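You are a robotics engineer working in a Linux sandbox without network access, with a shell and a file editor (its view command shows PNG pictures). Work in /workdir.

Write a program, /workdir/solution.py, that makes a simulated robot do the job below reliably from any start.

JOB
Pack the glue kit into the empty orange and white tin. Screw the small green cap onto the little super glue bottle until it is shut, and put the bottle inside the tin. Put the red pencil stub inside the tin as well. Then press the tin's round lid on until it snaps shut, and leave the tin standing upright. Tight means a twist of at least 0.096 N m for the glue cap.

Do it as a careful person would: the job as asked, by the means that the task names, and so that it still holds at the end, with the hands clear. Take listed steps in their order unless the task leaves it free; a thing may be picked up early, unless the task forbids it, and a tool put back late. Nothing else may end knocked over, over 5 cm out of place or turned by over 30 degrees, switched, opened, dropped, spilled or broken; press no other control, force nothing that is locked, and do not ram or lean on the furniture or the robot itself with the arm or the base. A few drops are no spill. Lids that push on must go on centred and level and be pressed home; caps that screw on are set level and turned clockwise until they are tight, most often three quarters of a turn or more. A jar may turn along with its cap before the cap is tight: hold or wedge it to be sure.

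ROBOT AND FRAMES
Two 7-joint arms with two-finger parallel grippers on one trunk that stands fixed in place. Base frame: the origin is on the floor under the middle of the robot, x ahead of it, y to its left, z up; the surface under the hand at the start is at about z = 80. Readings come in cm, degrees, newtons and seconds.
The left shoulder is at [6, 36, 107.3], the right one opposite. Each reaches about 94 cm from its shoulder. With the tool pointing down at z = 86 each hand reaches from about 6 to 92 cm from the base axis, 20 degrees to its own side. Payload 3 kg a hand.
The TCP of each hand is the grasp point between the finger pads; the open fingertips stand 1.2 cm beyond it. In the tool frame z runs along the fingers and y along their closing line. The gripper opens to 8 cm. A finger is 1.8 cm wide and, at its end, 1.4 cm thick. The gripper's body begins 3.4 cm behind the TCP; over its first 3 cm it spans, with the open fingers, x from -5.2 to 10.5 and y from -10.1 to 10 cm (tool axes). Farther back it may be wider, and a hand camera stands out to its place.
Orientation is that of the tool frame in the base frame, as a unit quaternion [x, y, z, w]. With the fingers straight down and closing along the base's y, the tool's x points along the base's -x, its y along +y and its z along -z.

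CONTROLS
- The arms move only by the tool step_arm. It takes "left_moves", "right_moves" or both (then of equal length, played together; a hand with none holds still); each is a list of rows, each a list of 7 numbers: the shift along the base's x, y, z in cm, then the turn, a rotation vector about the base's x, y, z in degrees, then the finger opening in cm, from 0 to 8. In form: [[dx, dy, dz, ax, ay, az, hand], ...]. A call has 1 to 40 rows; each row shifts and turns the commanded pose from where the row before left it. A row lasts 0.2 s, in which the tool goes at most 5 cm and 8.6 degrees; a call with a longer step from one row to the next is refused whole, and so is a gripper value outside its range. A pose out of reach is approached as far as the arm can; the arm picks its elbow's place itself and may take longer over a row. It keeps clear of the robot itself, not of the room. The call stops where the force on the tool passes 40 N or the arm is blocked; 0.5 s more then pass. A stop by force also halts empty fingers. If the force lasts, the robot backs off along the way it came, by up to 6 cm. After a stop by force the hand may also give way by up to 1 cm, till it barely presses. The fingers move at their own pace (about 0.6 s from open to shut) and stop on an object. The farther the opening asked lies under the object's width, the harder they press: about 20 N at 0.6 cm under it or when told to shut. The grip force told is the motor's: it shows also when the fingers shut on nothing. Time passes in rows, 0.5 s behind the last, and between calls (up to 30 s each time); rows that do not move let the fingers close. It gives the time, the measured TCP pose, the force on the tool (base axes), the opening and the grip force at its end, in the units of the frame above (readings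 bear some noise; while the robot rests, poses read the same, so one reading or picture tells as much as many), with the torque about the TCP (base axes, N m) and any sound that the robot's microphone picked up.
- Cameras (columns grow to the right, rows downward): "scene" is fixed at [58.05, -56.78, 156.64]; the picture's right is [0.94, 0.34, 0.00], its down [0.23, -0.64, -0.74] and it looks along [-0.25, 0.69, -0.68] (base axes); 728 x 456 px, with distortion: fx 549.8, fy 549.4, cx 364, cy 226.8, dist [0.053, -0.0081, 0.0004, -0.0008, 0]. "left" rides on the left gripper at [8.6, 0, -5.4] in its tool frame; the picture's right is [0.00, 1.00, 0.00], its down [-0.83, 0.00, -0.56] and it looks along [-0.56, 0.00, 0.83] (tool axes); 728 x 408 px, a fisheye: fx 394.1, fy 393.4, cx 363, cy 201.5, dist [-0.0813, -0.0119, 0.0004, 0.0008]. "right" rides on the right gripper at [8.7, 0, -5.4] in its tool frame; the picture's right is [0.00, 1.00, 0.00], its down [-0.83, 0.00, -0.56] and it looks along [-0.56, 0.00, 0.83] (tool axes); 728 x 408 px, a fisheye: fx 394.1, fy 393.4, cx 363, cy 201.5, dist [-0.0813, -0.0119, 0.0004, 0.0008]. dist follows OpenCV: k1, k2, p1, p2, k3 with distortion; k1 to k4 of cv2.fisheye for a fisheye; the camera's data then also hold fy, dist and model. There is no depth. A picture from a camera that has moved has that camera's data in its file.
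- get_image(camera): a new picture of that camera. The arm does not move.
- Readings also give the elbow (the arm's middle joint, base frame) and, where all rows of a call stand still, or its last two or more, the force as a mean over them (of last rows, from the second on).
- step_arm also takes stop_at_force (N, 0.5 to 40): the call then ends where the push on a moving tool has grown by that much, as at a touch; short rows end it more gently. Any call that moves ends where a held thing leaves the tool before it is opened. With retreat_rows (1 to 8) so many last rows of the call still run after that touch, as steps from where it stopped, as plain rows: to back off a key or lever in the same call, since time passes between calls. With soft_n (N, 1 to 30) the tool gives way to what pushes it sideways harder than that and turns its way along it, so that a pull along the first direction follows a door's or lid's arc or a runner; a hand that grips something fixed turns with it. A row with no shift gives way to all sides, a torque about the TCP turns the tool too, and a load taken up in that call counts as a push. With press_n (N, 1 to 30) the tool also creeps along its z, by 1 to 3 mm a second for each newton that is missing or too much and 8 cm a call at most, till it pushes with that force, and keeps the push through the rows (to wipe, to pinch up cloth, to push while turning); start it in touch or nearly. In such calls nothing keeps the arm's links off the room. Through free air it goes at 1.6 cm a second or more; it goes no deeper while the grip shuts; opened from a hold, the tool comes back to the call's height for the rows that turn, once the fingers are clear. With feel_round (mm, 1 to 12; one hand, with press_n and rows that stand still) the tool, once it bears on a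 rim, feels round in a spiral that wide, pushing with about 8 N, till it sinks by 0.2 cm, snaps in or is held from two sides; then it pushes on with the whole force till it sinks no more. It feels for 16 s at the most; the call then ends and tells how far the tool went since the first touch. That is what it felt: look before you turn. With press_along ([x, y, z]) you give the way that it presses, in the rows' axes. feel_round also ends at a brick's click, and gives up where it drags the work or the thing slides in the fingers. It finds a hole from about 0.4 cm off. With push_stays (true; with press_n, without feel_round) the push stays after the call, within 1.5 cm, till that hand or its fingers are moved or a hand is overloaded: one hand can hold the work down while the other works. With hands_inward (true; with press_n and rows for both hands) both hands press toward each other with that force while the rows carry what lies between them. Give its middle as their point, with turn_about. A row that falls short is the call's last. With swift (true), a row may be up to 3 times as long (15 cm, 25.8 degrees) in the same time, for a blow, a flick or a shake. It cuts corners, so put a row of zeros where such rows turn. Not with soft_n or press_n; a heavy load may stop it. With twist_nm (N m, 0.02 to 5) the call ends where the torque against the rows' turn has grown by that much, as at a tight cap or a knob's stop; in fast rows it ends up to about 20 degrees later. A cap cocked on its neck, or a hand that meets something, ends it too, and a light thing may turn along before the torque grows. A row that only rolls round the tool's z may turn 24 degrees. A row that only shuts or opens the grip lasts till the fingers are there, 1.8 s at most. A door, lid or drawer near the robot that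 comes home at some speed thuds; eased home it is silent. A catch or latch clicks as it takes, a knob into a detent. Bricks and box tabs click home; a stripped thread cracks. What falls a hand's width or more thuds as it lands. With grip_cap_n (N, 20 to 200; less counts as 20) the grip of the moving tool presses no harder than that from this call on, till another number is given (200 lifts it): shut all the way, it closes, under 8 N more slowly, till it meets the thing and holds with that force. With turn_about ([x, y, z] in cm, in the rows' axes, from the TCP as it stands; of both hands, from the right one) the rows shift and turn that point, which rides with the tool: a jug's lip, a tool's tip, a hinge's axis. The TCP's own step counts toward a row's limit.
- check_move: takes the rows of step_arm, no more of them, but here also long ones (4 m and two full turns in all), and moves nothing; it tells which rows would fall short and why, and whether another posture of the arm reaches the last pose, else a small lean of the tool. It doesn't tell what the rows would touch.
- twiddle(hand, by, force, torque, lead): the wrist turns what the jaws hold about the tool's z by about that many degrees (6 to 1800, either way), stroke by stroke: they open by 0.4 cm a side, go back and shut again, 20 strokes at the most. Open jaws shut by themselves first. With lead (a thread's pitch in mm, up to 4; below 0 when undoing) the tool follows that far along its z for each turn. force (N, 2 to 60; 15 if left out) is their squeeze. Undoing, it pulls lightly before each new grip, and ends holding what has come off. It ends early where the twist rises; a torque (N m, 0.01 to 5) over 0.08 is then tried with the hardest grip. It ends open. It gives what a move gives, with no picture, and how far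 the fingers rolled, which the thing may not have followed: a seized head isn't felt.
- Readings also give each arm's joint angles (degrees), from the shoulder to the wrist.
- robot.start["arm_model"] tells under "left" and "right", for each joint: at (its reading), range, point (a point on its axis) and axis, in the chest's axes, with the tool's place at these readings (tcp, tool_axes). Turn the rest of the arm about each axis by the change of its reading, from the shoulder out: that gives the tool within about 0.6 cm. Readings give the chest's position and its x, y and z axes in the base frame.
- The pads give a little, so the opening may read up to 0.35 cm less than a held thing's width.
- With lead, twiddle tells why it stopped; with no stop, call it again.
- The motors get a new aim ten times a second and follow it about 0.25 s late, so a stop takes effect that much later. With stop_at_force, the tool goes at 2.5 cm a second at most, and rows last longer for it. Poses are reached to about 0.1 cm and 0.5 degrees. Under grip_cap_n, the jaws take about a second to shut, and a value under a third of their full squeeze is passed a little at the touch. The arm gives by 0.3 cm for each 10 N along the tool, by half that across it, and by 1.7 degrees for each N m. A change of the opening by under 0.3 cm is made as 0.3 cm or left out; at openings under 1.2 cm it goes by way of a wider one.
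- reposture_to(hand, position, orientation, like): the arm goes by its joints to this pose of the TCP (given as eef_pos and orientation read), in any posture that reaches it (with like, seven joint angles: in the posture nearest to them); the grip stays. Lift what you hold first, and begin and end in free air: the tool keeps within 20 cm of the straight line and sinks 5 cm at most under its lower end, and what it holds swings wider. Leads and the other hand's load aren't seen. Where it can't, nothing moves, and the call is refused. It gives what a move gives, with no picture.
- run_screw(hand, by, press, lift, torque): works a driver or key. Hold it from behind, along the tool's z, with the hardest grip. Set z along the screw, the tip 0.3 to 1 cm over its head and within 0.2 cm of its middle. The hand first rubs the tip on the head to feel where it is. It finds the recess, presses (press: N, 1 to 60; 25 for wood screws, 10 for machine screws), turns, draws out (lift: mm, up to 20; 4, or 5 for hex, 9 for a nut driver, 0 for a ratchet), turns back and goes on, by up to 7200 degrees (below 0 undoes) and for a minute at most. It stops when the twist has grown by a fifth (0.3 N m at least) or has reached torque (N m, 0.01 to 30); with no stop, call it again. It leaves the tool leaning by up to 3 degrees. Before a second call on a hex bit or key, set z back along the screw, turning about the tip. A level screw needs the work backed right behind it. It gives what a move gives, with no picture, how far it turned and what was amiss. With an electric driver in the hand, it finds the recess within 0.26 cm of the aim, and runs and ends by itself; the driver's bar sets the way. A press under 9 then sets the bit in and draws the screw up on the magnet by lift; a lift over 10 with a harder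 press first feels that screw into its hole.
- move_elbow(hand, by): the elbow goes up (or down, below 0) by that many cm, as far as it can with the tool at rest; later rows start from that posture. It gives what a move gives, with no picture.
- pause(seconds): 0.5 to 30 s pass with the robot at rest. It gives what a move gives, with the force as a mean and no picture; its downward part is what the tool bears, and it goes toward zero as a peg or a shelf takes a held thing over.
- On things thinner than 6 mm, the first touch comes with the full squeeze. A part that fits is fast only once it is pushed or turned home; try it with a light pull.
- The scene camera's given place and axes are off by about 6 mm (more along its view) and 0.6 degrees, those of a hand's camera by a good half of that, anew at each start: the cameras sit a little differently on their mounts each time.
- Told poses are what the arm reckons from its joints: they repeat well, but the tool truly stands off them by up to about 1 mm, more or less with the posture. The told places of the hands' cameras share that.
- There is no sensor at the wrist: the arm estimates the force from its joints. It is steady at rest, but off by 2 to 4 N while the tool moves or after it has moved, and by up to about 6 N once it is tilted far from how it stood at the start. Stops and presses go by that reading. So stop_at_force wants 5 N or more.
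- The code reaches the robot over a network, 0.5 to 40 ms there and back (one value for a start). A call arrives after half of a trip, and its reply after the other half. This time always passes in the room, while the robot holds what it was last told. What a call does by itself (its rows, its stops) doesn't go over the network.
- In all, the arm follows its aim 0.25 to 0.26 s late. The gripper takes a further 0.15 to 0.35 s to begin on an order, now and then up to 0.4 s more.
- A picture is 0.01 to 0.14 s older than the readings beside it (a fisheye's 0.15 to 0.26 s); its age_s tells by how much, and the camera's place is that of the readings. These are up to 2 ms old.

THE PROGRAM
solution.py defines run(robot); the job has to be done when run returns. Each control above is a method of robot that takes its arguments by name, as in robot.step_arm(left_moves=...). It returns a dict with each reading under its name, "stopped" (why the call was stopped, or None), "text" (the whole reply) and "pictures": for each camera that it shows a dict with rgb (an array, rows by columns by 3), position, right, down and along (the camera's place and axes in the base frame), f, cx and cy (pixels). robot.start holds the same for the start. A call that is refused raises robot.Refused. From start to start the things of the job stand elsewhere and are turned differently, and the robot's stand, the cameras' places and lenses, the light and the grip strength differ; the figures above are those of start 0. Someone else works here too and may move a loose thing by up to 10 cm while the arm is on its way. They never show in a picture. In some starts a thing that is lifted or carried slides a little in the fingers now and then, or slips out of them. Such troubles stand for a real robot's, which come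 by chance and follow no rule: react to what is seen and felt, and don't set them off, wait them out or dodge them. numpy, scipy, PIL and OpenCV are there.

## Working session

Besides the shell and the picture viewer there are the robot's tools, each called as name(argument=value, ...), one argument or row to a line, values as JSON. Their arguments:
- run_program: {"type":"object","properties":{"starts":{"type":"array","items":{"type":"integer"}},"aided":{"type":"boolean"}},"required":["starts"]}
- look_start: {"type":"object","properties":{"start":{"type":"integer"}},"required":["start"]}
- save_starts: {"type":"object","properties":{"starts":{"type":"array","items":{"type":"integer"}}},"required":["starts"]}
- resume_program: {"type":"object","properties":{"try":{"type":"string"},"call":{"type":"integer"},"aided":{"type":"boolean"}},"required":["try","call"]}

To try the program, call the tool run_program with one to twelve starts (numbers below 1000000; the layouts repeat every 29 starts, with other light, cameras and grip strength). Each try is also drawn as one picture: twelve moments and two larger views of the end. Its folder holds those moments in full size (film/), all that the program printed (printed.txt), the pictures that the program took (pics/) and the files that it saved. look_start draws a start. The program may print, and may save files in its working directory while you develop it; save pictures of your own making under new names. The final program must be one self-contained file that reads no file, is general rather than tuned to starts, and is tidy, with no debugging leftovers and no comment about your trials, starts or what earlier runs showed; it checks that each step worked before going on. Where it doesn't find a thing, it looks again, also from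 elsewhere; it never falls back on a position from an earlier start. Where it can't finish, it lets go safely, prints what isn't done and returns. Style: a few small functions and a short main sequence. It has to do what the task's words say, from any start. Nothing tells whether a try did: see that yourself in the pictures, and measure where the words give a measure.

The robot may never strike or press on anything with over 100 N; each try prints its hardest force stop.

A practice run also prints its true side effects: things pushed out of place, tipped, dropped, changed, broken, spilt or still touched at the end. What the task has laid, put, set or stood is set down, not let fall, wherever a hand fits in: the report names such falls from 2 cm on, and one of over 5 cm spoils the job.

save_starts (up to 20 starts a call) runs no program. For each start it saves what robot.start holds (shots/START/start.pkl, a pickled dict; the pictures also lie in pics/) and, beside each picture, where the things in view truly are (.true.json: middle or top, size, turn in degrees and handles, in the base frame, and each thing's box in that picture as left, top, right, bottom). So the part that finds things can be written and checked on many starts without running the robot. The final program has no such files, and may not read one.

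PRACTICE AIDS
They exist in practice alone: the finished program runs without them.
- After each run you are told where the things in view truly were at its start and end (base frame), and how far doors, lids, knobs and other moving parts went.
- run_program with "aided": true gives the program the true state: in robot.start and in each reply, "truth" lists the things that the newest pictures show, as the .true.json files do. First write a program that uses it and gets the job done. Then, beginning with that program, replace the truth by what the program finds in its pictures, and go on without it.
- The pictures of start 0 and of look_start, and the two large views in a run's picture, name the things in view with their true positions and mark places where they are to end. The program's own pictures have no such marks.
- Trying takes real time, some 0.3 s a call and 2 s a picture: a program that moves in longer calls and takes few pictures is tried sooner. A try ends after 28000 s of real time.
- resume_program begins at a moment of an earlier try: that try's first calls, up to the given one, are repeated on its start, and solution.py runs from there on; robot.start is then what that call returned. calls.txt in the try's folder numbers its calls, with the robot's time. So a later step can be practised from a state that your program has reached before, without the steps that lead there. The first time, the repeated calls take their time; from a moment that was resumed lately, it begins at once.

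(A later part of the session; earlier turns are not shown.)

```bash
mkdir -p /workdir/dev; cd /workdir; cat > dev/base.py <<'E'
import numpy as np, cv2, pickle, time
from scipy.spatial.transform import Rotation as Rot

DOWN = Rot.from_quat([0, 1, 0, 0])
def orient(yaw=0.0, tilt=0.0):
    """tilt>0: fingers point towards heading `yaw` (camera side goes down); tilt<0 camera side up"""
    return Rot.from_euler('z', yaw, degrees=True) * Rot.from_euler('y', -tilt, degrees=True) * DOWN

class Bot:
    def __init__(s, robot):
        s.r = robot; s.last = robot.start; s.open = {h: min(8.0, robot.start[h+'_grip_width']) for h in ('left','right')}
        s.truth = {}
        s.upd(robot.start)
    def upd(s, rep):
        if 'left_eef_pos' in rep: s.last = rep
        for t in rep.get('truth', []) or []: s.truth[t['name']] = t
        return rep
    def pos(s, h): return np.array(s.last[h+'_eef_pos'], float)
    def rot(s, h): return Rot.from_quat(s.last[h+'_orientation'])
    def rows(s, h, p=None, R=None, grip=None, speed=4.0, turn=8.0):
        if grip is not None: s.open[h] = grip
        d = np.zeros(3) if p is None else np.asarray(p, float) - s.pos(h)
        a = np.zeros(3) if R is None else np.degrees((R * s.rot(h).inv()).as_rotvec())
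        n = int(max(1, np.ceil(np.linalg.norm(d)/speed), np.ceil(np.linalg.norm(a)/turn)))
        return [[*map(float, d/n), *map(float, a/n), float(s.open[h])]] * n
    def move(s, h, p=None, R=None, grip=None, speed=4.0, turn=8.0, **kw):
        rows = s.rows(h, p, R, grip, speed, turn)
        for i in range(0, len(rows), 40):
            rep = s.upd(s.r.step_arm(**{h+'_moves': rows[i:i+40]}, **kw))
            if rep['stopped']: print('STOP', rep['stopped']); break
        return rep
    def grip(s, h, w, **kw):
        s.open[h] = w
        return s.upd(s.r.step_arm(**{h+'_moves': [[0,0,0,0,0,0,w]]}, **kw))
    def pic(s, cam):
        rep = s.upd(s.r.get_image(camera=cam)); return rep['pictures'][cam]
    def show(s, h, tag=''):
        l = s.last
        print(tag, 't', l['t'], h, l[h+'_eef_pos'], l[h+'_orientation'], 'F', l[h+'_force'], 'T', l[h+'_ft_torque'], 'w', l[h+'_grip_width'], l[h+'_grip_force'], 'q', l[h+'_joint angles'], l.get('stopped'))
    def T(s, name): return np.array(s.truth[name]['centre'], float)
E
cat > dev/e1.py <<'E'
def run(robot):
    b = Bot(robot)
    lid = b.T('lid'); tin=b.T('wood varnish tin'); cap=b.T('glue cap'); bot=b.T('super glue bottle'); pen=b.T('pencil stub')
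    rep=b.move('right', [lid[0], lid[1], 100], orient())
    print(rep['text']); print(rep.keys(), rep['pictures'].keys())
    b.move('right', [lid[0]+1, lid[1], 86], orient()); b.show('right')
    b.pic('right')
    b.move('right', [lid[0]-1, lid[1], 83], orient(0,15)); b.show('right')
    b.pic('right')
    b.move('right', [lid[0], lid[1], 84], orient(0,0), grip=0); b.show('right')
    b.grip('right',0); b.show('right','shut')
    b.pic('right')
    for dy in (0,2.0,3.0,3.6,4.2,5.0,8):
        b.move('right', [lid[0]+dy, lid[1], 82.3], orient())
        rep=b.move('right', [lid[0]+dy, lid[1], 80.5], speed=0.1, stop_at_force=5); b.show('right',f'probe {dy}')
        if dy==0: print(rep['text'])
        b.move('right', [lid[0]+dy, lid[1], 82.5], orient())
    b.move('right', [lid[0], lid[1], 105], orient(),grip=8)
    b.move('right', [tin[0]+2, tin[1], 99], orient()); b.pic('right')
    b.move('right', [tin[0]+8, tin[1], 102], orient(0,-30)); b.pic('right')
    b.move('right', [45, -25, 110], orient())
    b.move('left', [cap[0], cap[1], 84], orient()); b.pic('left')
    b.move('left', [cap[0], cap[1], 95], orient())
    b.move('left', [bot[0], bot[1], 95], orient())
    b.move('left', [bot[0], bot[1], 87], orient()); b.pic('left')
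    b.move('left', [bot[0]+1, bot[1], 86], orient(0,15)); b.pic('left')
    b.move('left', [bot[0], bot[1], 100], orient())
    b.move('left', [pen[0], pen[1], 100], orient())
    b.move('left', [pen[0]+1, pen[1]+3, 85], orient()); b.pic('left')
    b.move('left', [pen[0], pen[1]+5, 100], orient())
E
cat dev/base.py dev/e1.py > solution.py
```

```text
(no output)
```

run_program(
  starts=[0],
  aided=true,
)

```text
start 0: the program ran to its end; ended at 55 s after 48 calls; force stops 0; side effects: none; picture: runs/002_start0/film.png
truly, at the start (base frame, cm): super glue bottle middle [59.0, 43.9, 83.9], turned 48.0 degrees; wood varnish tin middle [38.9, -1.5, 85.8], turned 120.0 degrees; pencil stub middle [48.5, 16.2, 80.4], turned -35.0 degrees; glue cap middle [52.0, 30.0, 81.4], turned -90.0 degrees; sanding block middle [62.5, -7.0, 81.5], turned -82.0 degrees; lid middle [48.0, -18.0, 80.2], turned -90.0 degrees
truly, at the end (base frame, cm): super glue bottle middle [59.0, 43.9, 83.9], turned 48.0 degrees; wood varnish tin middle [38.9, -1.5, 85.8], turned 120.0 degrees; pencil stub middle [48.5, 16.2, 80.4], turned -35.0 degrees; glue cap middle [52.0, 30.0, 81.4], turned -90.0 degrees; lid middle [48.0, -18.0, 80.2], turned -90.0 degrees; torn glue card middle [65.6, -24.7, 80.0], turned -15.0 degrees; sanding block middle [62.5, -7.0, 81.5], turned -82.0 degrees; bar clamp screw handle middle [76.4, 2.1, 81.3], turned to 0.0 degrees (shut -432.0, open 4032.0); pine spacer block middle [76.5, 45.0, 80.9], turned -10.0 degrees; maple test piece middle [64.0, -53.5, 80.9], turned -86.0 degrees; card shim middle [78.5, -22.5, 80.0], turned -78.0 degrees
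truly, parts that move: bar clamp pad slides from -3 (shut) to 28 (open) mm: 0 at the start, 0 to 0 on the way, 0 at the end; bar clamp screw handle turns from -432 (shut) to 4032 (open) degrees: 0 at the start, 0 to 0 on the way, 0 at the end; bar clamp clutch lever turns from 0 (shut) to 14 (open) degrees: -0 at the start, -0 to -0 on the way, -0 at the end; bar clamp jaw slides from 30 (shut) to 325 (open) mm: 122.5 at the start, 122.5 to 122.5 on the way, 122.5 at the end; caliper slider slides from 0 (shut) to 150 (open) mm: 0 at the start, 0 to 0 on the way, 0 at the end
TOP stopped in row 10 (right hand): the force on the tool changed by as much as was asked; the commanded pose now lies on the row's line, as far along as the tool got
probe 3.0 t 17.6 right [51.03, -17.99, 81.6] [-0.003, 1.0, -0.003, 0.001] F [-0.2, -0.4, 0.6] T [0.0, 0.15, 0.07] w 0.0 14.9 q [18.8, 18.1, 2.6, 139.9, -2.9, 22.1, 23.8] stopped in row 10 (right hand): the force on the tool changed by as much as was asked; the commanded pose now lies on the row's line, as far along as the tool got
STOP stopped in row 8 (right hand): the force on the tool changed by as much as was asked; the commanded pose now lies on the row's line, as far along as the tool got
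probe 3.6 t 21.3 right [51.57, -18.01, 81.59] [0.001, 1.0, 0.002, 0.0] F [0.5, -0.7, 1.1] T [0.12, -0.04, 0.2] w 0.0 15.4 q [18.1, 18.6, 3.0, 139.0, -2.0, 22.4, 23.0] stopped in row 8 (right hand): the force on the tool changed by as much as was asked; the commanded pose now lies on the row's line, as far along as the tool got
STOP stopped in row 10 (right hand): the force on the tool changed by as much as was asked; the commanded pose now lies on the row's line, as far along as the tool got
probe 4.2 t 25.4 right [52.17, -17.97, 81.58] [0.001, 1.0, 0.002, -0.001] F [0.2, -1.3, 1.2] T [0.07, 0.06, 0.16] w 0.0 14.8 q [18.0, 19.3, 3.0, 137.8, -2.0, 23.1, 22.8] stopped in row 10 (right hand): the force on the tool changed by as much as was asked; the commanded pose now lies on the row's line, as far along as the tool got
STOP stopped in row 10 (right hand): the force on the tool changed by as much as was asked; the commanded pose now lies on the row's line, as far along as the tool got
probe 5.0 t 29.4 right [53.0, -18.04, 81.58] [-0.003, 1.0, 0.002, -0.001] F [0.1, -0.6, 2.7] T [-0.06, 0.03, -0.02] w 0.0 14.7 q [17.7, 20.1, 2.9, 136.4, -2.0, 23.7, 21.9] stopped in row 10 (right hand): the force on the tool changed by as much as was asked; the commanded pose now lies on the row's line, as far along as the tool got
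STOP stopped in row 15 (right hand): the force on the tool changed by as much as was asked; the commanded pose now lies on the row's line, as far along as the tool got
probe 8 t 34.3 right [56.03, -18.03, 81.24] [0.001, 1.0, 0.001, -0.001] F [0.2, -0.5, 0.0] T [-0.08, 0.05, 0.24] w 0.0 14.9 q [17.0, 23.7, 2.5, 130.6, -2.0, 25.8, 21.2] stopped in row 15 (right hand): the force on the tool changed by as much as was asked; the commanded pose now lies on the row's line, as far along as the tool got
```

```bash
cd /workdir; ls runs/002_start0 runs/002_start0/pics | head -80; cut -c1-330 runs/002_start0/printed.txt | head -50; cat runs/002_start0/calls.txt | cut -c1-150 | head -20
```

```text
runs/002_start0:
calls.txt
film
film.png
pics
printed.txt
solution.py

runs/002_start0/pics:
000_left.json
000_left.png
000_right.json
000_right.png
000_scene.json
000_scene.png
003_right.json
003_right.png
005_right.json
005_right.png
009_right.json
009_right.png
038_right.json
038_right.png
040_right.json
040_right.png
044_left.json
044_left.png
049_left.json
049_left.png
051_left.json
051_left.png
056_left.json
056_left.png
t: 2.1
left_eef_pos: [40.56, 32.94, 117.29]
left_orientation: [0.0, 1.0, 0.0, 0.0]
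left_force: [0.0, 0.3, -0.3]
left_ft_torque: [0.01, -0.31, -0.33]
left_grip_width: 8.01
left_grip_force: 0.1
left_joint angles: [2.6, -38.8, 1.9, 139.6, 1.2, 79.2, 3.8]
left_elbow: [-7.4, 36.31, 137.1]
right_eef_pos: [47.94, -18.01, 100.0]
right_orientation: [0.0, 1.0, 0.001, 0.0]
right_force: [-0.1, -0.2, 0.4]
right_ft_torque: [-0.02, 0.07, 0.09]
right_grip_width: 8.01
right_grip_force: 0.1
right_joint angles: [26.3, -10.2, -3.1, 141.5, -0.6, 48.6, 23.6]
right_elbow: [8.48, -35.29, 139.9]
right joints allow a turn about the tool's z of: [100.0, -240.0]
chest position: [-0.01, 0.02, 107.3]
chest axes: [[1.0, 0.0, 0.0002], [0.0, 1.0, -0.0001], [-0.0002, 0.0001, 1.0]]
dict_keys(['stopped', 'text', 't', 'left_eef_pos', 'left_orientation', 'left_force', 'left_ft_torque', 'left_grip_width', 'left_grip_force', 'left_joint angles', 'left_elbow', 'right_eef_pos', 'right_orientation', 'right_force', 'right_ft_torque', 'right_grip_width', 'right_grip_force', 'right_joint angles', 'right_elbow', "righ
 t 3.4 right [49.02, -17.97, 86.0] [0.0, 1.0, 0.0, 0.0] F [0.5, -1.2, 1.4] T [-0.03, 0.07, 0.04] w 8.01 0.1 q [25.4, 9.1, -2.6, 144.0, 1.0, 27.0, 22.0] None
 t 4.4 right [47.1, -17.99, 83.0] [0.002, 0.991, -0.003, 0.132] F [0.5, -0.3, 0.0] T [0.09, 0.01, 0.18] w 8.01 0.1 q [44.4, 12.9, -24.0, 153.1, -31.3, 1.4, 53.0] None
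 t 5.9 right [47.98, -18.06, 84.0] [-0.001, 1.0, 0.003, -0.001] F [-0.7, -0.5, -1.2] T [-0.07, -0.1, 0.03] w 0.0 15.5 q [18.9, 11.0, 4.0, 145.9, -1.0, 23.1, 23.6] None
shut t 6.6 right [47.97, -18.06, 83.99] [-0.001, 1.0, 0.003, 0.0] F [-0.7, -0.5, -1.1] T [-0.07, -0.1, 0.03] w 0.0 15.3 q [18.9, 11.0, 3.9, 145.9, -1.0, 23.0, 23.6] None
STOP stopped in row 10 (right hand): the force on the tool changed by as much as was asked; the commanded pose now lies on the row's line, as far along as the tool got
probe 0 t 9.8 right [48.02, -18.03, 81.59] [-0.001, 1.0, -0.002, -0.003] F [0.7, -1.6, 1.1] T [0.0, 0.13, 0.1] w 0.0 14.9 q [19.6, 15.2, 3.1, 145.0, -2.7, 20.3, 25.1] stopped in row 10 (right hand): the force on the tool changed by as much as was asked; the commanded pose now lies on the row's line, as far along as the tool got
t: 9.8
left_eef_pos: [40.58, 32.93, 117.29]
left_orientation: [0.0, 1.0, 0.0, 0.0]
left_force: [-0.4, -0.6, 0.2]
left_ft_torque: [-0.21, -0.19, -0.24]
left_grip_width: 8.01
left_grip_force: 0.0
left_joint angles: [2.6, -38.8, 1.9, 139.6, 1.2, 79.2, 3.8]
left_elbow: [-7.39, 36.3, 137.1]
right_eef_pos: [48.02, -18.03, 81.59]
right_orientation: [-0.001, 1.0, -0.002, -0.003]
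right_force: [0.7, -1.6, 1.1]
right_ft_torque: [0.0, 0.13, 0.1]
right_grip_width: 0.0
right_grip_force: 14.9
right_joint angles: [19.6, 15.2, 3.1, 145.0, -2.7, 20.3, 25.1]
right_elbow: [21.07, -30.1, 135.6]
right joints allow a turn about the tool's z of: [140.0, -280.0]
chest position: [0.01, 0.01, 107.3]
chest axes: [[1.0, 0.0, 0.0], [0.0, 1.0, 0.0], [0.0, 0.0, 1.0]]
stopped in row 10 (right hand): the force on the tool changed by as much as was asked; the commanded pose now lies on the row's line, as far along as the tool got
STOP stopped in row 10 (right hand): the force on the tool changed by as much as was asked; the commanded pose now lies on the row's line, as far along as the tool got
probe 2.0 t 13.7 right [49.99, -18.01, 81.57] [0.002, 1.0, 0.002, -0.001] F [0.8, -1.3, 1.1] T [-0.01, 0.16, 0.07] w 0.0 15.8 q [18.7, 17.1, 3.1, 141.8, -2.0, 21.2, 23.8] stopped in row 10 (right hand): the force on the tool changed by as much as was asked; the commanded pose now lies on the row's line, as far along as the tool 
1 2.1 s step_arm
2 3.4 s step_arm
3 3.5 s get_image
4 4.4 s step_arm
5 4.4 s get_image
6 5.9 s step_arm
7 6.6 s step_arm
8 6.6 s get_image
9 7.3 s step_arm
10 9.8 s step_arm
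11 10.5 s step_arm
12 11.2 s step_arm
13 13.7 s step_arm
14 14.3 s step_arm
15 15.1 s step_arm
16 17.6 s step_arm
17 18.5 s step_arm
18 19.2 s step_arm
19 21.3 s step_arm
20 22.1 s step_arm
```

```bash
cd /workdir; cat > dev/mont.py <<'E'
import sys
from PIL import Image, ImageDraw
def mont(files, out, cols=2, crop=None, scale=1):
    ims=[]
    for f in files:
        im=Image.open(f).convert('RGB')
        if crop: im=im.crop(crop)
        if scale!=1: im=im.resize((int(im.width*scale),int(im.height*scale)),Image.LANCZOS)
        ImageDraw.Draw(im).text((3,3),'/'.join(f.split('/')[-3::2]),fill=(255,255,0)); ims.append(im)
    w=max(i.width for i in ims);h=max(i.height for i in ims)
    M=Image.new('RGB',(w*cols,h*((len(ims)+cols-1)//cols)))
    for i,im in enumerate(ims): M.paste(im,((i%cols)*w,(i//cols)*h))
    M.save(out)
if __name__=='__main__':
    import argparse
    a=argparse.ArgumentParser(); a.add_argument('f',nargs='+'); a.add_argument('-o',default='/tmp/m.png'); a.add_argument('-c',type=int,default=2); a.add_argument('--crop'); a.add_argument('-s',type=float,default=1)
    a=a.parse_args(); mont(a.f,a.o,a.c,tuple(map(int,a.crop.split(','))) if a.crop else None,a.s)
E
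python3 dev/mont.py runs/002_start0/pics/0{03,05,09,38,40}_right.png runs/002_start0/pics/0{44,49,51,56}_left.png -c 3
```

```text
(no output)
```

View /tmp/m.png

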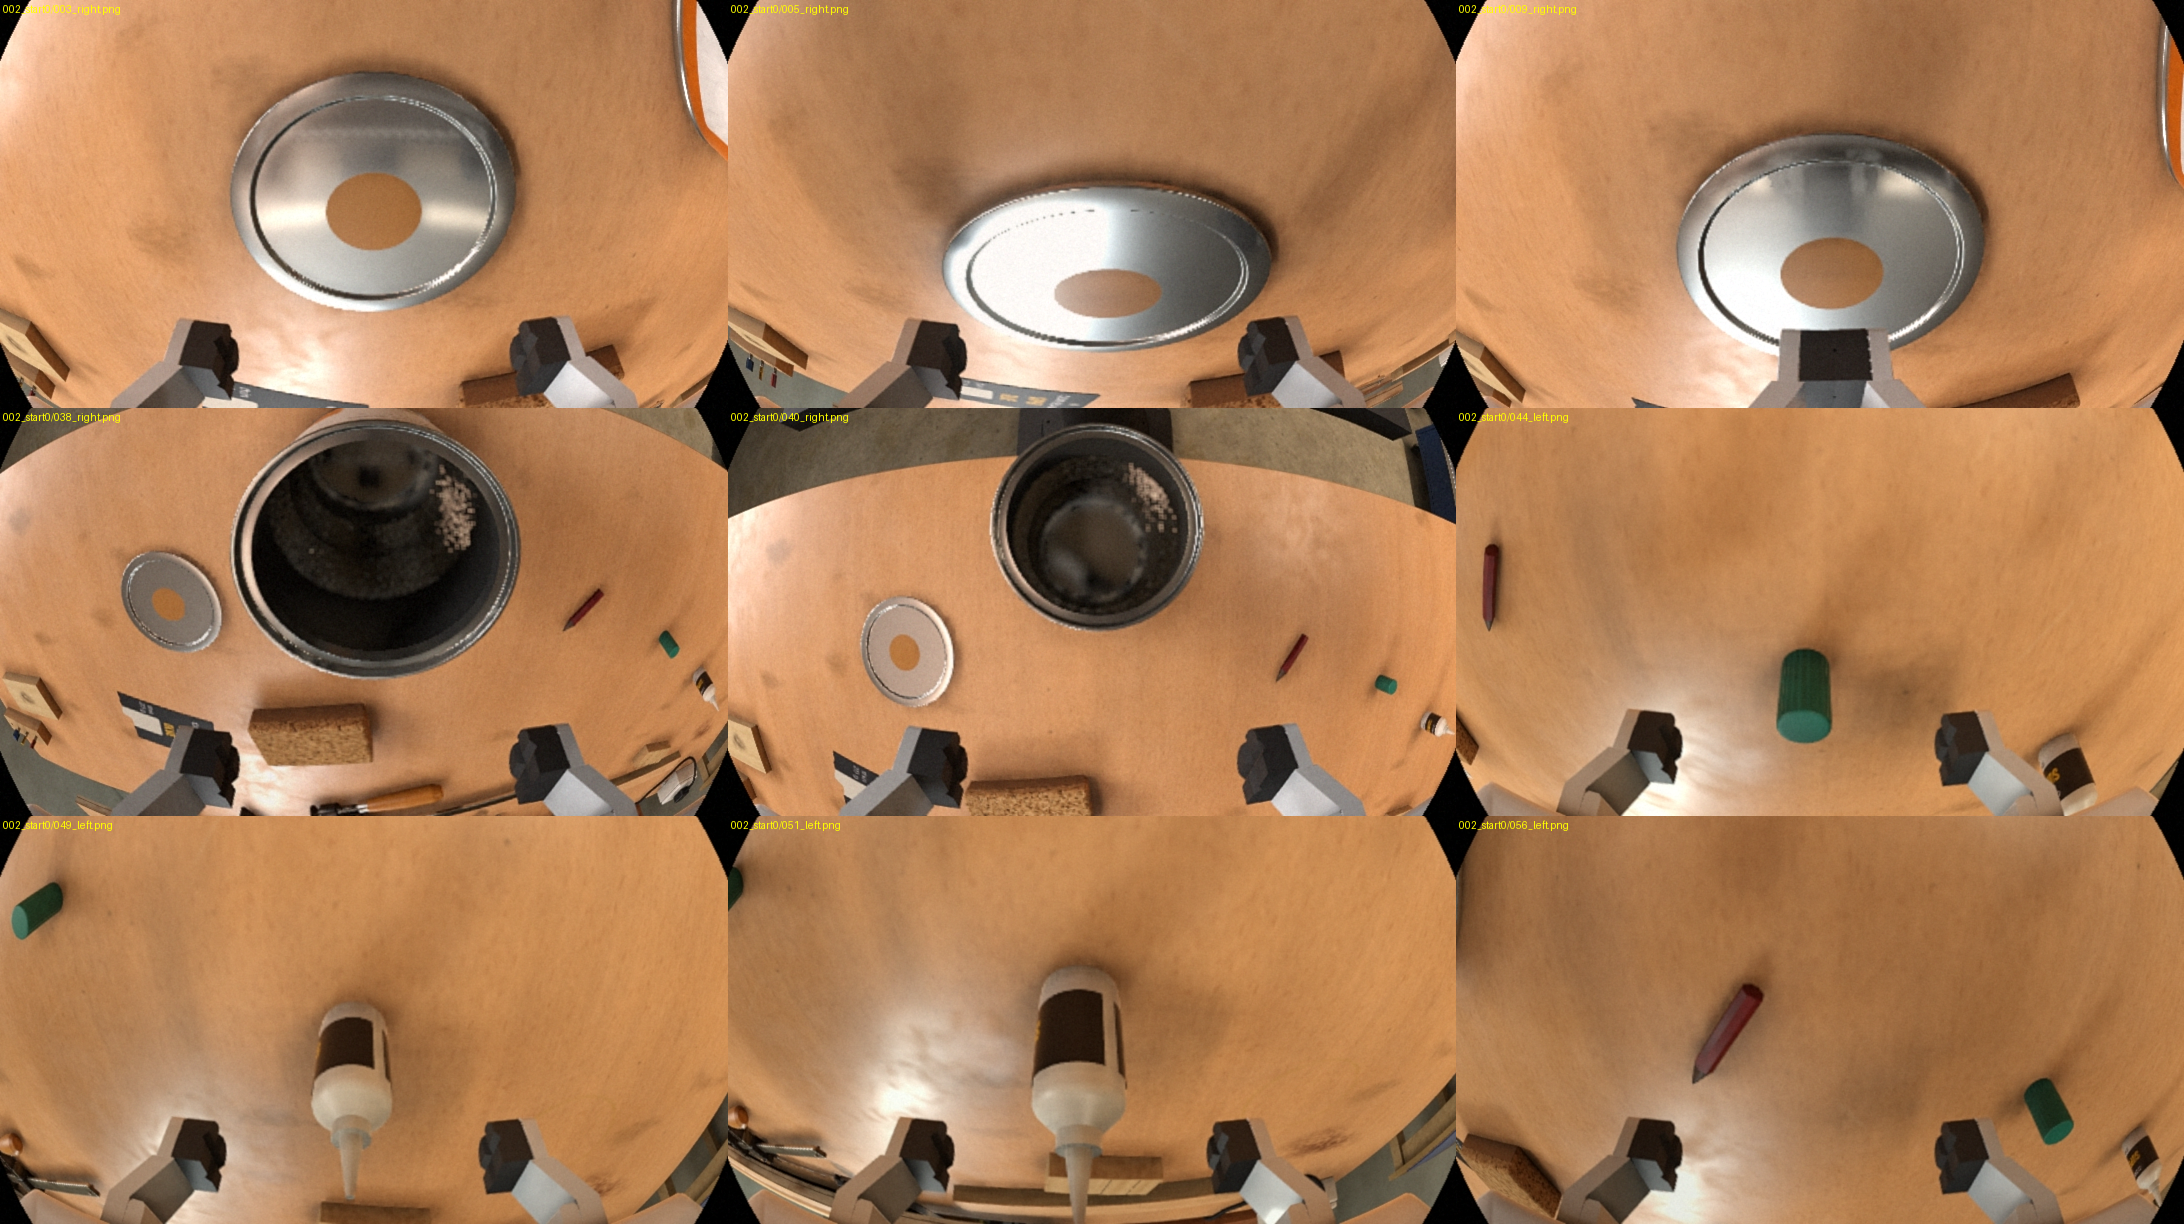

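```bash
cd /workdir; python3 -c "
from PIL import Image
P='runs/002_start0/pics/'
a=Image.open(P+'005_right.png').crop((100,160,660,408)).resize((1400,620),Image.LANCZOS)
b=Image.open(P+'049_left.png').crop((280,170,430,408)).resize((450,714),Image.LANCZOS)
c=Image.open(P+'038_right.png').crop((220,0,540,285)).resize((800,712),Image.LANCZOS)
M=Image.new('RGB',(1400,1334)); M.paste(a,(0,0)); M.paste(b,(0,620)); M.paste(c,(500,620)); M.save('/tmp/m.png')"
```

```text
(no output)
```

View /tmp/m.png

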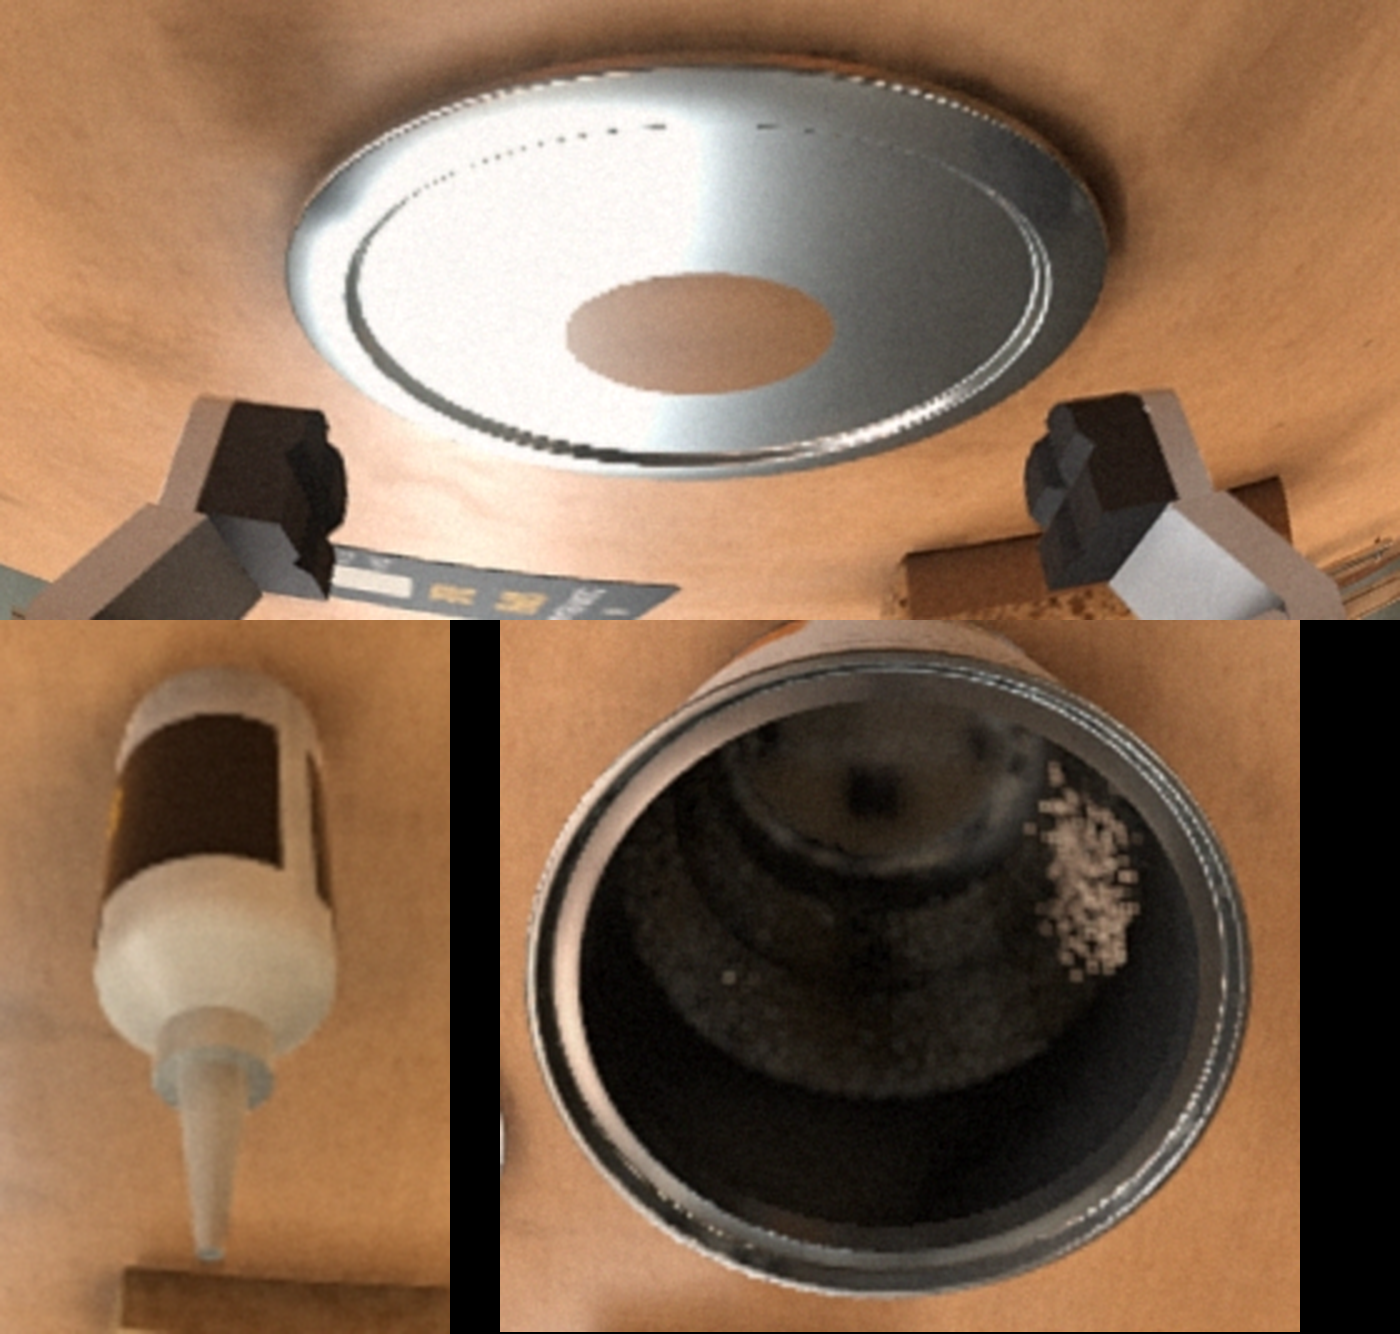

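```bash
cd /workdir; cat >> dev/base.py <<'E'
    def move2(s, tl, tr, speed=4.0, turn=8.0, **kw):
        """tl,tr = (p,R,grip)"""
        a = s.rows('left', *tl, speed, turn); c = s.rows('right', *tr, speed, turn)
        n = max(len(a), len(c))
        def st(r): return [[x*len(r)/n for x in r[0][:6]] + [r[0][6]]] * n
        a, c = st(a), st(c)
        for i in range(0, n, 40):
            rep = s.upd(s.r.step_arm(left_moves=a[i:i+40], right_moves=c[i:i+40], **kw))
            if rep['stopped']: print('STOP', rep['stopped']); break
        return rep
    def show2(s, tag=''):
        s.show('left', tag); s.show('right', tag)
    def tail(s, rep):
        L = rep['text'].split('\n'); i = max(k for k,l in enumerate(L) if l.startswith('chest axes'))
        if L[i+1:]: print('   TEXT:', L[i+1:])
E
cat > dev/e2.py <<'E'
def run(robot):
    b = Bot(robot)
    lid = b.T('lid'); tin=b.T('wood varnish tin')
    print(lid,tin)
    u=np.array([0,1.0,0]); w=4.0
    d=np.sqrt(5.25**2-(w/2)**2)+0.9
    Z=np.array([0,0,1.0]); c=np.array([lid[0],lid[1],0])
    b.move2((c+u*14+Z*106,orient(-90),w),(c-u*14+Z*106,orient(90),w)); b.show2('above')
    b.move2((c+u*(d+1)+Z*104,orient(-90),w),(c-u*(d+1)+Z*104,orient(90),w)); b.show2('near')
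    b.pic('scene')
    b.move2((c+u*(d+1)+Z*84,orient(-90),w),(c-u*(d+1)+Z*84,orient(90),w)); b.show2('low')
    b.move2((c+u*(d+1)+Z*81.3,orient(-90),w),(c-u*(d+1)+Z*81.3,orient(90),w),speed=1); b.show2('low')
    b.pic('left'); b.pic('right')
    z=[[0,0,0,0,0,0,w]]
    rep=b.upd(robot.step_arm(left_moves=z*10,right_moves=z*10,press_n=8,hands_inward=True)); b.tail(rep); b.show2('squeezed')
    b.pic('left'); b.pic('right')
    up=[[0,0,1.0,0,0,0,w]]
    rep=b.upd(robot.step_arm(left_moves=up*5,right_moves=up*5,press_n=8,hands_inward=True)); b.tail(rep); b.show2('lifted')
    b.pic('left'); b.pic('right'); b.pic('scene'); print(b.truth['lid'])
E
cat dev/base.py dev/e2.py > solution.py
```

```text
(no output)
```

run_program(
  starts=[5],
  aided=true,
)

```text
start 5: the program ran to its end; ended at 10 s after 14 calls; force stops 0; side effects: none; picture: runs/003_start5/film.png
truly, at the start (base frame, cm): super glue bottle middle [44.2, 16.6, 83.9], turned 38.0 degrees; wood varnish tin middle [59.4, 1.4, 85.8], turned -100.0 degrees; pencil stub middle [39.5, -24.6, 80.4], turned 180.0 degrees; glue cap middle [52.0, 25.0, 81.4], turned -90.0 degrees; sanding block middle [62.5, -12.0, 81.5], turned -82.0 degrees; lid middle [48.0, -23.0, 80.2], turned -90.0 degrees; torn glue card middle [65.6, -29.7, 80.0], turned -15.0 degrees; pine spacer block middle [76.5, 40.0, 80.9], turned -10.0 degrees; card shim middle [78.5, -27.5, 80.0], turned -78.0 degrees; bar clamp pad middle [80.6, -13.6, 81.3], slid to 0.0 (shut -0.3, open 2.8); bar clamp screw handle middle [76.4, -2.9, 81.3], turned to 0.0 degrees (shut -432.0, open 4032.0); clamping batten middle [84.5, 40.0, 80.9], turned -84.0 degrees
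truly, at the end (base frame, cm): super glue bottle middle [44.2, 16.6, 83.9], turned 38.0 degrees; wood varnish tin middle [59.4, 1.4, 85.8], turned -100.0 degrees; pencil stub middle [39.5, -24.6, 80.4], turned 180.0 degrees; lid middle [48.0, -23.0, 80.2], turned -90.0 degrees; sanding block middle [62.5, -12.0, 81.5], turned -82.0 degrees; torn glue card middle [65.6, -29.7, 80.0], turned -15.0 degrees; card shim middle [78.5, -27.5, 80.0], turned -78.0 degrees; bar clamp screw handle middle [76.4, -2.9, 81.3], turned to 0.0 degrees (shut -432.0, open 4032.0); bar clamp pad middle [80.6, -13.6, 81.3], slid to 0.0 (shut -0.3, open 2.8); card shim middle [81.0, -33.5, 80.0], turned -110.0 degrees; bar clamp clutch lever middle [83.1, -7.9, 81.3], turned to -0.0 degrees (shut 0.0, open 14.0); bar clamp jaw middle [84.6, -9.1, 81.3], slid to 12.25 (shut 3.0, open 32.5); bar clamp middle [81.9, -5.8, 81.3], turned -69.0 degrees; glue cap middle [52.0, 25.0, 81.4], turned -90.0 degrees
truly, parts that move: bar clamp pad slides from -3 (shut) to 28 (open) mm: 0 at the start, 0 to 0 on the way, 0 at the end; bar clamp screw handle turns from -432 (shut) to 4032 (open) degrees: 0 at the start, 0 to 0 on the way, 0 at the end; bar clamp clutch lever turns from 0 (shut) to 14 (open) degrees: -0 at the start, -0 to -0 on the way, -0 at the end; bar clamp jaw slides from 30 (shut) to 325 (open) mm: 122.5 at the start, 122.5 to 122.5 on the way, 122.5 at the end
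.0] F [0.1, 0.4, -0.2] T [0.06, 0.06, -0.04] w 4.0 0.0 q [16.1, -19.3, -7.4, 143.9, -3.3, 55.2, -78.5] None
low t 6.2 left [47.95, -16.26, 84.12] [0.707, 0.708, -0.001, 0.0] F [-1.1, 1.4, 0.0] T [-0.2, -0.1, -0.03] w 4.0 0.1 q [32.1, 40.4, 21.5, 98.3, -19.4, 45.0, -27.1] None
low t 6.2 right [47.98, -29.81, 84.07] [0.708, -0.707, 0.001, 0.002] F [-0.8, -0.7, 2.2] T [0.01, -0.07, 0.05] w 4.0 0.1 q [16.5, 7.4, -7.6, 151.6, 2.3, 21.3, -83.3] None
low t 7.3 left [48.02, -16.22, 81.27] [0.706, 0.708, 0.002, -0.003] F [-1.7, 1.8, 3.0] T [-0.11, -0.15, 0.23] w 3.99 0.1 q [33.1, 43.5, 20.3, 97.4, -20.7, 43.2, -26.3] None
low t 7.3 right [48.0, -29.78, 81.26] [0.708, -0.707, -0.004, 0.0] F [-0.2, -0.9, 2.6] T [0.07, -0.05, -0.04] w 4.0 0.1 q [15.2, 12.4, -5.8, 150.9, 5.5, 17.0, -85.9] None
   TEXT: ['hardest press of base, trunk or arm so far: 45 N', 'stops so far: 1', 'stopped in row 6 (left hand): the arm was blocked (forearm on the other arm); the commanded pose is now the measured one']
squeezed t 8.9 left [48.28, -16.45, 81.32] [0.705, 0.709, 0.004, -0.004] F [-0.4, 2.0, -0.4] T [-0.3, -0.09, 0.0] w 4.0 0.0 q [33.4, 43.9, 20.1, 96.3, -20.7, 44.0, -26.1] stopped in row 6 (left hand): the arm was blocked (forearm on the other arm); the commanded pose is now the measured one
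squeezed t 8.9 right [48.17, -29.76, 81.31] [-0.702, 0.713, 0.003, 0.001] F [-0.2, -0.8, 1.5] T [0.18, 0.07, -0.03] w 4.0 0.1 q [15.4, 12.5, -6.0, 150.7, 5.4, 17.1, -84.8] stopped in row 6 (left hand): the arm was blocked (forearm on the other arm); the commanded pose is now the measured one
   TEXT: ['hardest press of base, trunk or arm so far: 45 N', 'stops so far: 2', 'stopped in row 5 (right hand): the arm was blocked (forearm on the other arm); the commanded pose is now the measured one']
lifted t 10.4 left [48.1, -16.6, 84.09] [0.706, 0.708, 0.007, -0.008] F [-1.5, 1.3, -2.0] T [-0.18, -0.23, 0.03] w 4.0 0.0 q [33.1, 41.2, 21.1, 96.4, -19.8, 47.1, -26.6] stopped in row 5 (right hand): the arm was blocked (forearm on the other arm); the commanded pose is now the measured one
lifted t 10.4 right [48.35, -29.88, 84.51] [-0.695, 0.719, 0.002, 0.002] F [-1.6, -2.1, -0.9] T [0.28, -0.1, -0.05] w 4.0 0.1 q [15.8, 6.8, -7.2, 151.2, 3.0, 22.0, -82.2] stopped in row 5 (right hand): the arm was blocked (forearm on the other arm); the commanded pose is now the measured one
{'name': 'lid', 'centre': [48.0, -23.0, 80.2], 'size': [10.5, 10.5, 0.4], 'yaw': -90.0, 'tilt': 0, 'foot_top_z': [80.0, 80.3]}
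```

View /workdir/runs/003_start5/film.png

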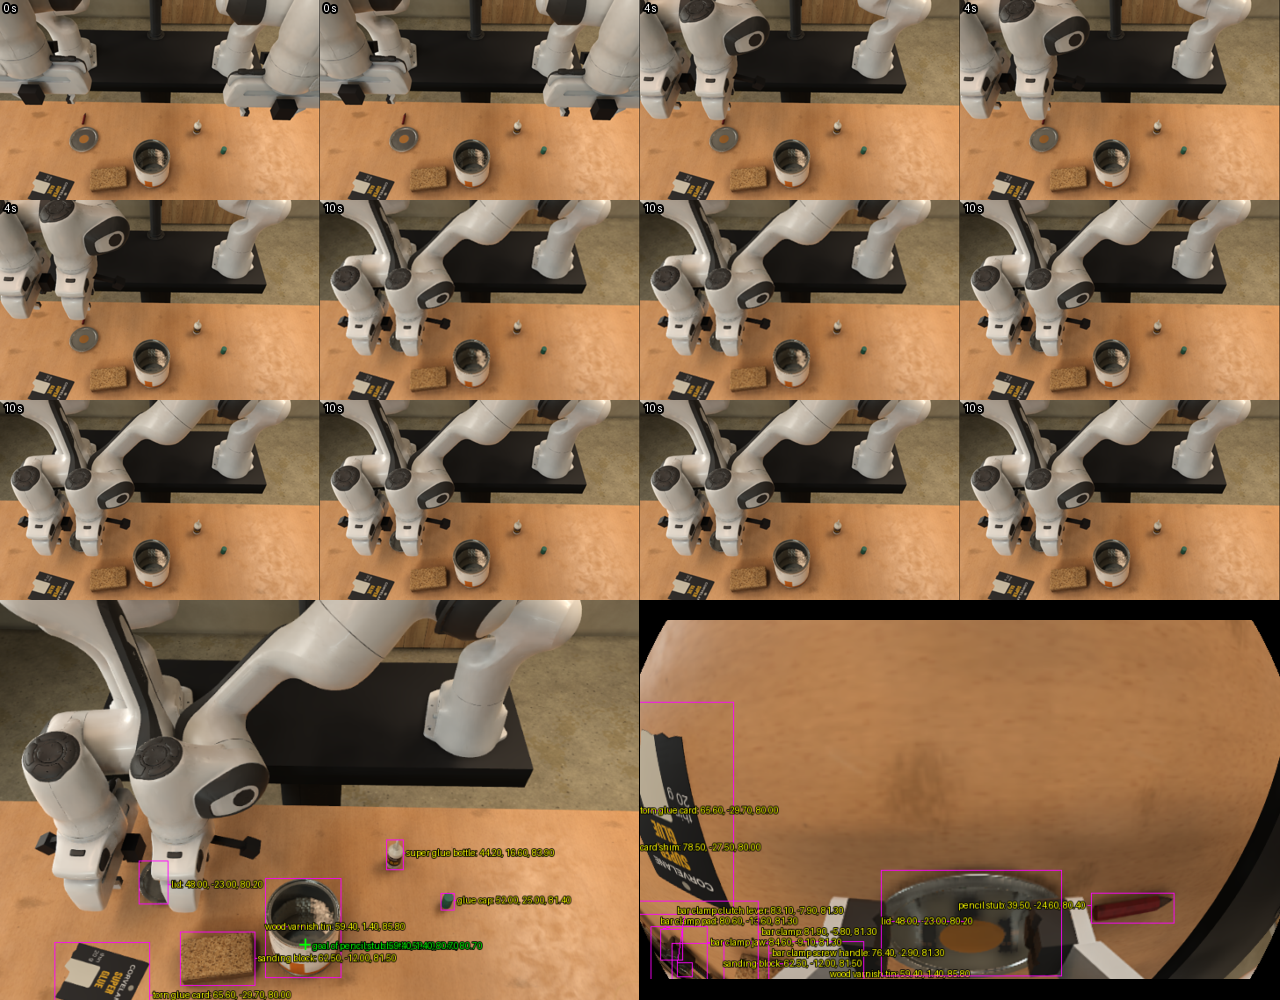

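```bash
cd /workdir; cat > dev/e3.py <<'E'
def run(robot):
    b = Bot(robot)
    for cap_n,x0 in ((200,4.36),(20,4.40)):
        lid = b.T('lid'); print(lid)
        c=np.array([lid[0],lid[1],0]); Z=np.array([0,0,1.0]); u=np.array([0,-1.0,0])
        R=orient(90)
        b.move('right',c+u*5+Z*100,R,8)
        b.move('right',c+u*5+Z*83,R,8)
        b.move('right',c+u*5+Z*81.27,R,8,speed=0.7); b.show('right','low')
        b.move('right',c+u*(x0-0.15)+Z*81.27,R,8,speed=0.3); b.show('right','in')
        b.pic('right'); print(b.truth['lid'])
        rep=b.grip('right',7.4); b.tail(rep); b.show('right','grip'); b.pic('right'); print(b.truth['lid'])
        b.move('right',b.pos('right')+Z*3,speed=0.5); b.show('right','up'); b.pic('right'); print(b.truth['lid'])
        b.upd(robot.pause(seconds=5)); b.show('right','wait'); b.pic('right'); print(b.truth['lid'])
        b.move('right',b.pos('right')-Z*2.9,speed=0.5); b.grip('right',8)
        b.move('right',b.pos('right')+Z*8); b.pic('right')
        break
E
cat dev/base.py dev/e3.py > solution.py
```

```text
(no output)
```

run_program(
  starts=[5],
  aided=true,
)

```text
start 5: the program ran to its end; ended at 19 s after 15 calls; force stops 0; side effects: none; picture: runs/004_start5/film.png
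truly, at the start (base frame, cm): super glue bottle middle [44.2, 16.6, 83.9], turned 38.0 degrees; wood varnish tin middle [59.4, 1.4, 85.8], turned -100.0 degrees; pencil stub middle [39.5, -24.6, 80.4], turned 180.0 degrees; glue cap middle [52.0, 25.0, 81.4], turned -90.0 degrees; sanding block middle [62.5, -12.0, 81.5], turned -82.0 degrees; lid middle [48.0, -23.0, 80.2], turned -90.0 degrees; torn glue card middle [65.6, -29.7, 80.0], turned -15.0 degrees; pine spacer block middle [76.5, 40.0, 80.9], turned -10.0 degrees; card shim middle [78.5, -27.5, 80.0], turned -78.0 degrees; bar clamp pad middle [80.6, -13.6, 81.3], slid to 0.0 (shut -0.3, open 2.8); bar clamp screw handle middle [76.4, -2.9, 81.3], turned to 0.0 degrees (shut -432.0, open 4032.0); clamping batten middle [84.5, 40.0, 80.9], turned -84.0 degrees
truly, at the end (base frame, cm): super glue bottle middle [44.2, 16.6, 83.9], turned 38.0 degrees; wood varnish tin middle [59.4, 1.4, 85.8], turned -100.0 degrees; pencil stub middle [39.5, -24.6, 80.4], turned 180.0 degrees; lid middle [48.1, -22.3, 80.2], turned -90.0 degrees; torn glue card middle [65.6, -29.7, 80.0], turned -15.0 degrees; sanding block middle [62.5, -12.0, 81.5], turned -82.0 degrees; card shim middle [78.5, -27.5, 80.0], turned -78.0 degrees; card shim middle [81.0, -33.5, 80.0], turned -110.0 degrees; glue cap middle [52.0, 25.0, 81.4], turned -90.0 degrees; maple test piece middle [64.0, -58.5, 80.9], turned -86.0 degrees; bar clamp pad middle [80.6, -13.6, 81.3], slid to 0.0 (shut -0.3, open 2.8); bar clamp screw handle middle [76.4, -2.9, 81.3], turned to 0.0 degrees (shut -432.0, open 4032.0); pine spacer block middle [76.5, 40.0, 80.9], turned -10.0 degrees; bar clamp clutch lever middle [83.1, -7.9, 81.3], turned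 to -0.0 degrees (shut 0.0, open 14.0); bar clamp jaw middle [84.6, -9.1, 81.3], slid to 12.25 (shut 3.0, open 32.5); bar clamp middle [81.9, -5.8, 81.3], turned -69.0 degrees
truly, parts that move: bar clamp pad slides from -3 (shut) to 28 (open) mm: 0 at the start, 0 to 0 on the way, 0 at the end; bar clamp screw handle turns from -432 (shut) to 4032 (open) degrees: 0 at the start, 0 to 0 on the way, 0 at the end; bar clamp clutch lever turns from 0 (shut) to 14 (open) degrees: -0 at the start, -0 to -0 on the way, -0 at the end; bar clamp jaw slides from 30 (shut) to 325 (open) mm: 122.5 at the start, 122.5 to 122.5 on the way, 122.5 at the end
[ 48.  -23.   80.2]
low t 5.7 right [48.01, -28.07, 81.18] [0.708, -0.706, -0.001, 0.001] F [-4.4, -1.9, 6.2] T [0.12, -0.21, -0.05] w 7.98 0.1 q [15.3, 12.8, -3.9, 150.5, 3.2, 16.9, -81.7] None
in t 6.8 right [48.06, -27.15, 81.28] [0.707, -0.707, 0.002, -0.002] F [0.0, -1.6, 1.1] T [0.22, 0.03, 0.02] w 8.0 0.1 q [16.3, 12.8, -3.8, 150.4, 2.7, 16.5, -80.1] None
{'name': 'lid', 'centre': [48.1, -22.9, 80.2], 'size': [10.5, 10.5, 0.4], 'yaw': -90.0, 'tilt': 0, 'foot_top_z': [80.0, 80.3]}
grip t 7.9 right [48.05, -27.15, 81.29] [0.707, -0.707, 0.002, -0.002] F [-0.2, -2.0, 1.5] T [0.27, 0.01, 0.02] w 7.4 0.1 q [16.3, 12.8, -3.8, 150.4, 2.8, 16.5, -80.1] None
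{'name': 'lid', 'centre': [48.1, -22.3, 80.2], 'size': [10.5, 10.5, 0.4], 'yaw': -90.0, 'tilt': 0, 'foot_top_z': [80.0, 80.3]}
up t 9.7 right [48.05, -27.14, 84.29] [0.707, -0.707, 0.002, -0.002] F [0.2, -1.8, -0.3] T [0.29, 0.16, -0.04] w 7.4 0.1 q [16.5, 7.3, -4.3, 151.1, 1.3, 21.2, -79.0] None
{'name': 'lid', 'centre': [48.1, -22.3, 80.2], 'size': [10.5, 10.5, 0.4], 'yaw': -90.0, 'tilt': 0, 'foot_top_z': [80.0, 80.3]}
wait t 15.2 right [48.05, -27.13, 84.29] [0.707, -0.707, 0.002, -0.002] F [0.2, -1.9, -0.3] T [0.29, 0.16, -0.05] w 7.4 0.1 q [16.5, 7.3, -4.3, 151.0, 1.4, 21.3, -79.1] None
{'name': 'lid', 'centre': [48.1, -22.3, 80.2], 'size': [10.5, 10.5, 0.4], 'yaw': -90.0, 'tilt': 0, 'foot_top_z': [80.0, 80.3]}
```

```bash
cd /workdir; cat > dev/e4.py <<'E'
def run(robot):
    b = Bot(robot)
    lid = b.T('lid'); tin=b.T('wood varnish tin')
    w=8.0
    yaw=0
    u=Rot.from_euler('z',yaw,degrees=True).apply([0,1.0,0])
    d=10.65
    Z=np.array([0,0,1.0]); c=np.array([lid[0],lid[1],0]); R=orient(yaw)
    def both(c,d,z,**kw): return b.move2((c+u*d+Z*z,R,w),(c-u*d+Z*z,R,w),**kw)
    both(c,14,106)
    both(c,d+0.8,84); b.show2('low')
    both(c,d+0.8,81.8,speed=1)
    both(c,d+0.8,81.28,speed=0.3); b.show2('low')
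    b.pic('left'); b.pic('right')
    z=[[0,0,0,0,0,0,w]]
    rep=b.upd(robot.step_arm(left_moves=z*10,right_moves=z*10,press_n=10,hands_inward=True)); b.tail(rep); b.show2('squeezed')
    b.pic('left'); b.pic('right');print(b.truth['lid'])
    up=[[0,0,1.0,0,0,0,w]]
    rep=b.upd(robot.step_arm(left_moves=up*15,right_moves=up*15,press_n=10,hands_inward=True)); b.tail(rep); b.show2('lifted')
    b.pic('left'); b.pic('right'); b.pic('scene'); print(b.truth['lid'])
    mid=(b.pos('left')+b.pos('right'))/2; dd=tin-mid; dd[2]=0; n=20
    row=[[*(dd/n),0,0,0,w]]
    rep=b.upd(robot.step_arm(left_moves=row*n,right_moves=row*n,press_n=10,hands_inward=True)); b.tail(rep); b.show2('over')
    b.pic('left'); b.pic('right'); b.pic('scene'); print(b.truth['lid'])
    mid=(b.pos('left')+b.pos('right'))/2; dd=tin-mid; dd[2]=93.0-mid[2]; n=8
    row=[[*(dd/n),0,0,0,w]]
    rep=b.upd(robot.step_arm(left_moves=row*n,right_moves=row*n,press_n=10,hands_inward=True)); b.tail(rep); b.show2('down')
    b.pic('left'); b.pic('right'); print(b.truth['lid'])
    c=np.array([tin[0],tin[1],0])
    both(c,d+1.5,93.0,speed=0.5); b.show2('released'); b.pic('left'); print(b.truth['lid'])
    both(c,d+3,100)
    b.move2((c+u*35+Z*105,R,w),(c+Z*100,R,0))
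    b.move('right',c+Z*94); b.pic('right'); print(b.truth['lid'])
    for f in (10,20,30):
        rep=b.upd(robot.step_arm(right_moves=[[0,0,0,0,0,0,0]]*10,press_n=f)); b.tail(rep); b.show('right',f'press {f}'); b.pic('right'); print(b.truth['lid'])
    b.move('right',c+Z*100,R,8); b.pic('right'); print(b.truth['lid'])
E
cat dev/base.py dev/e4.py > solution.py
```

```text
(no output)
```

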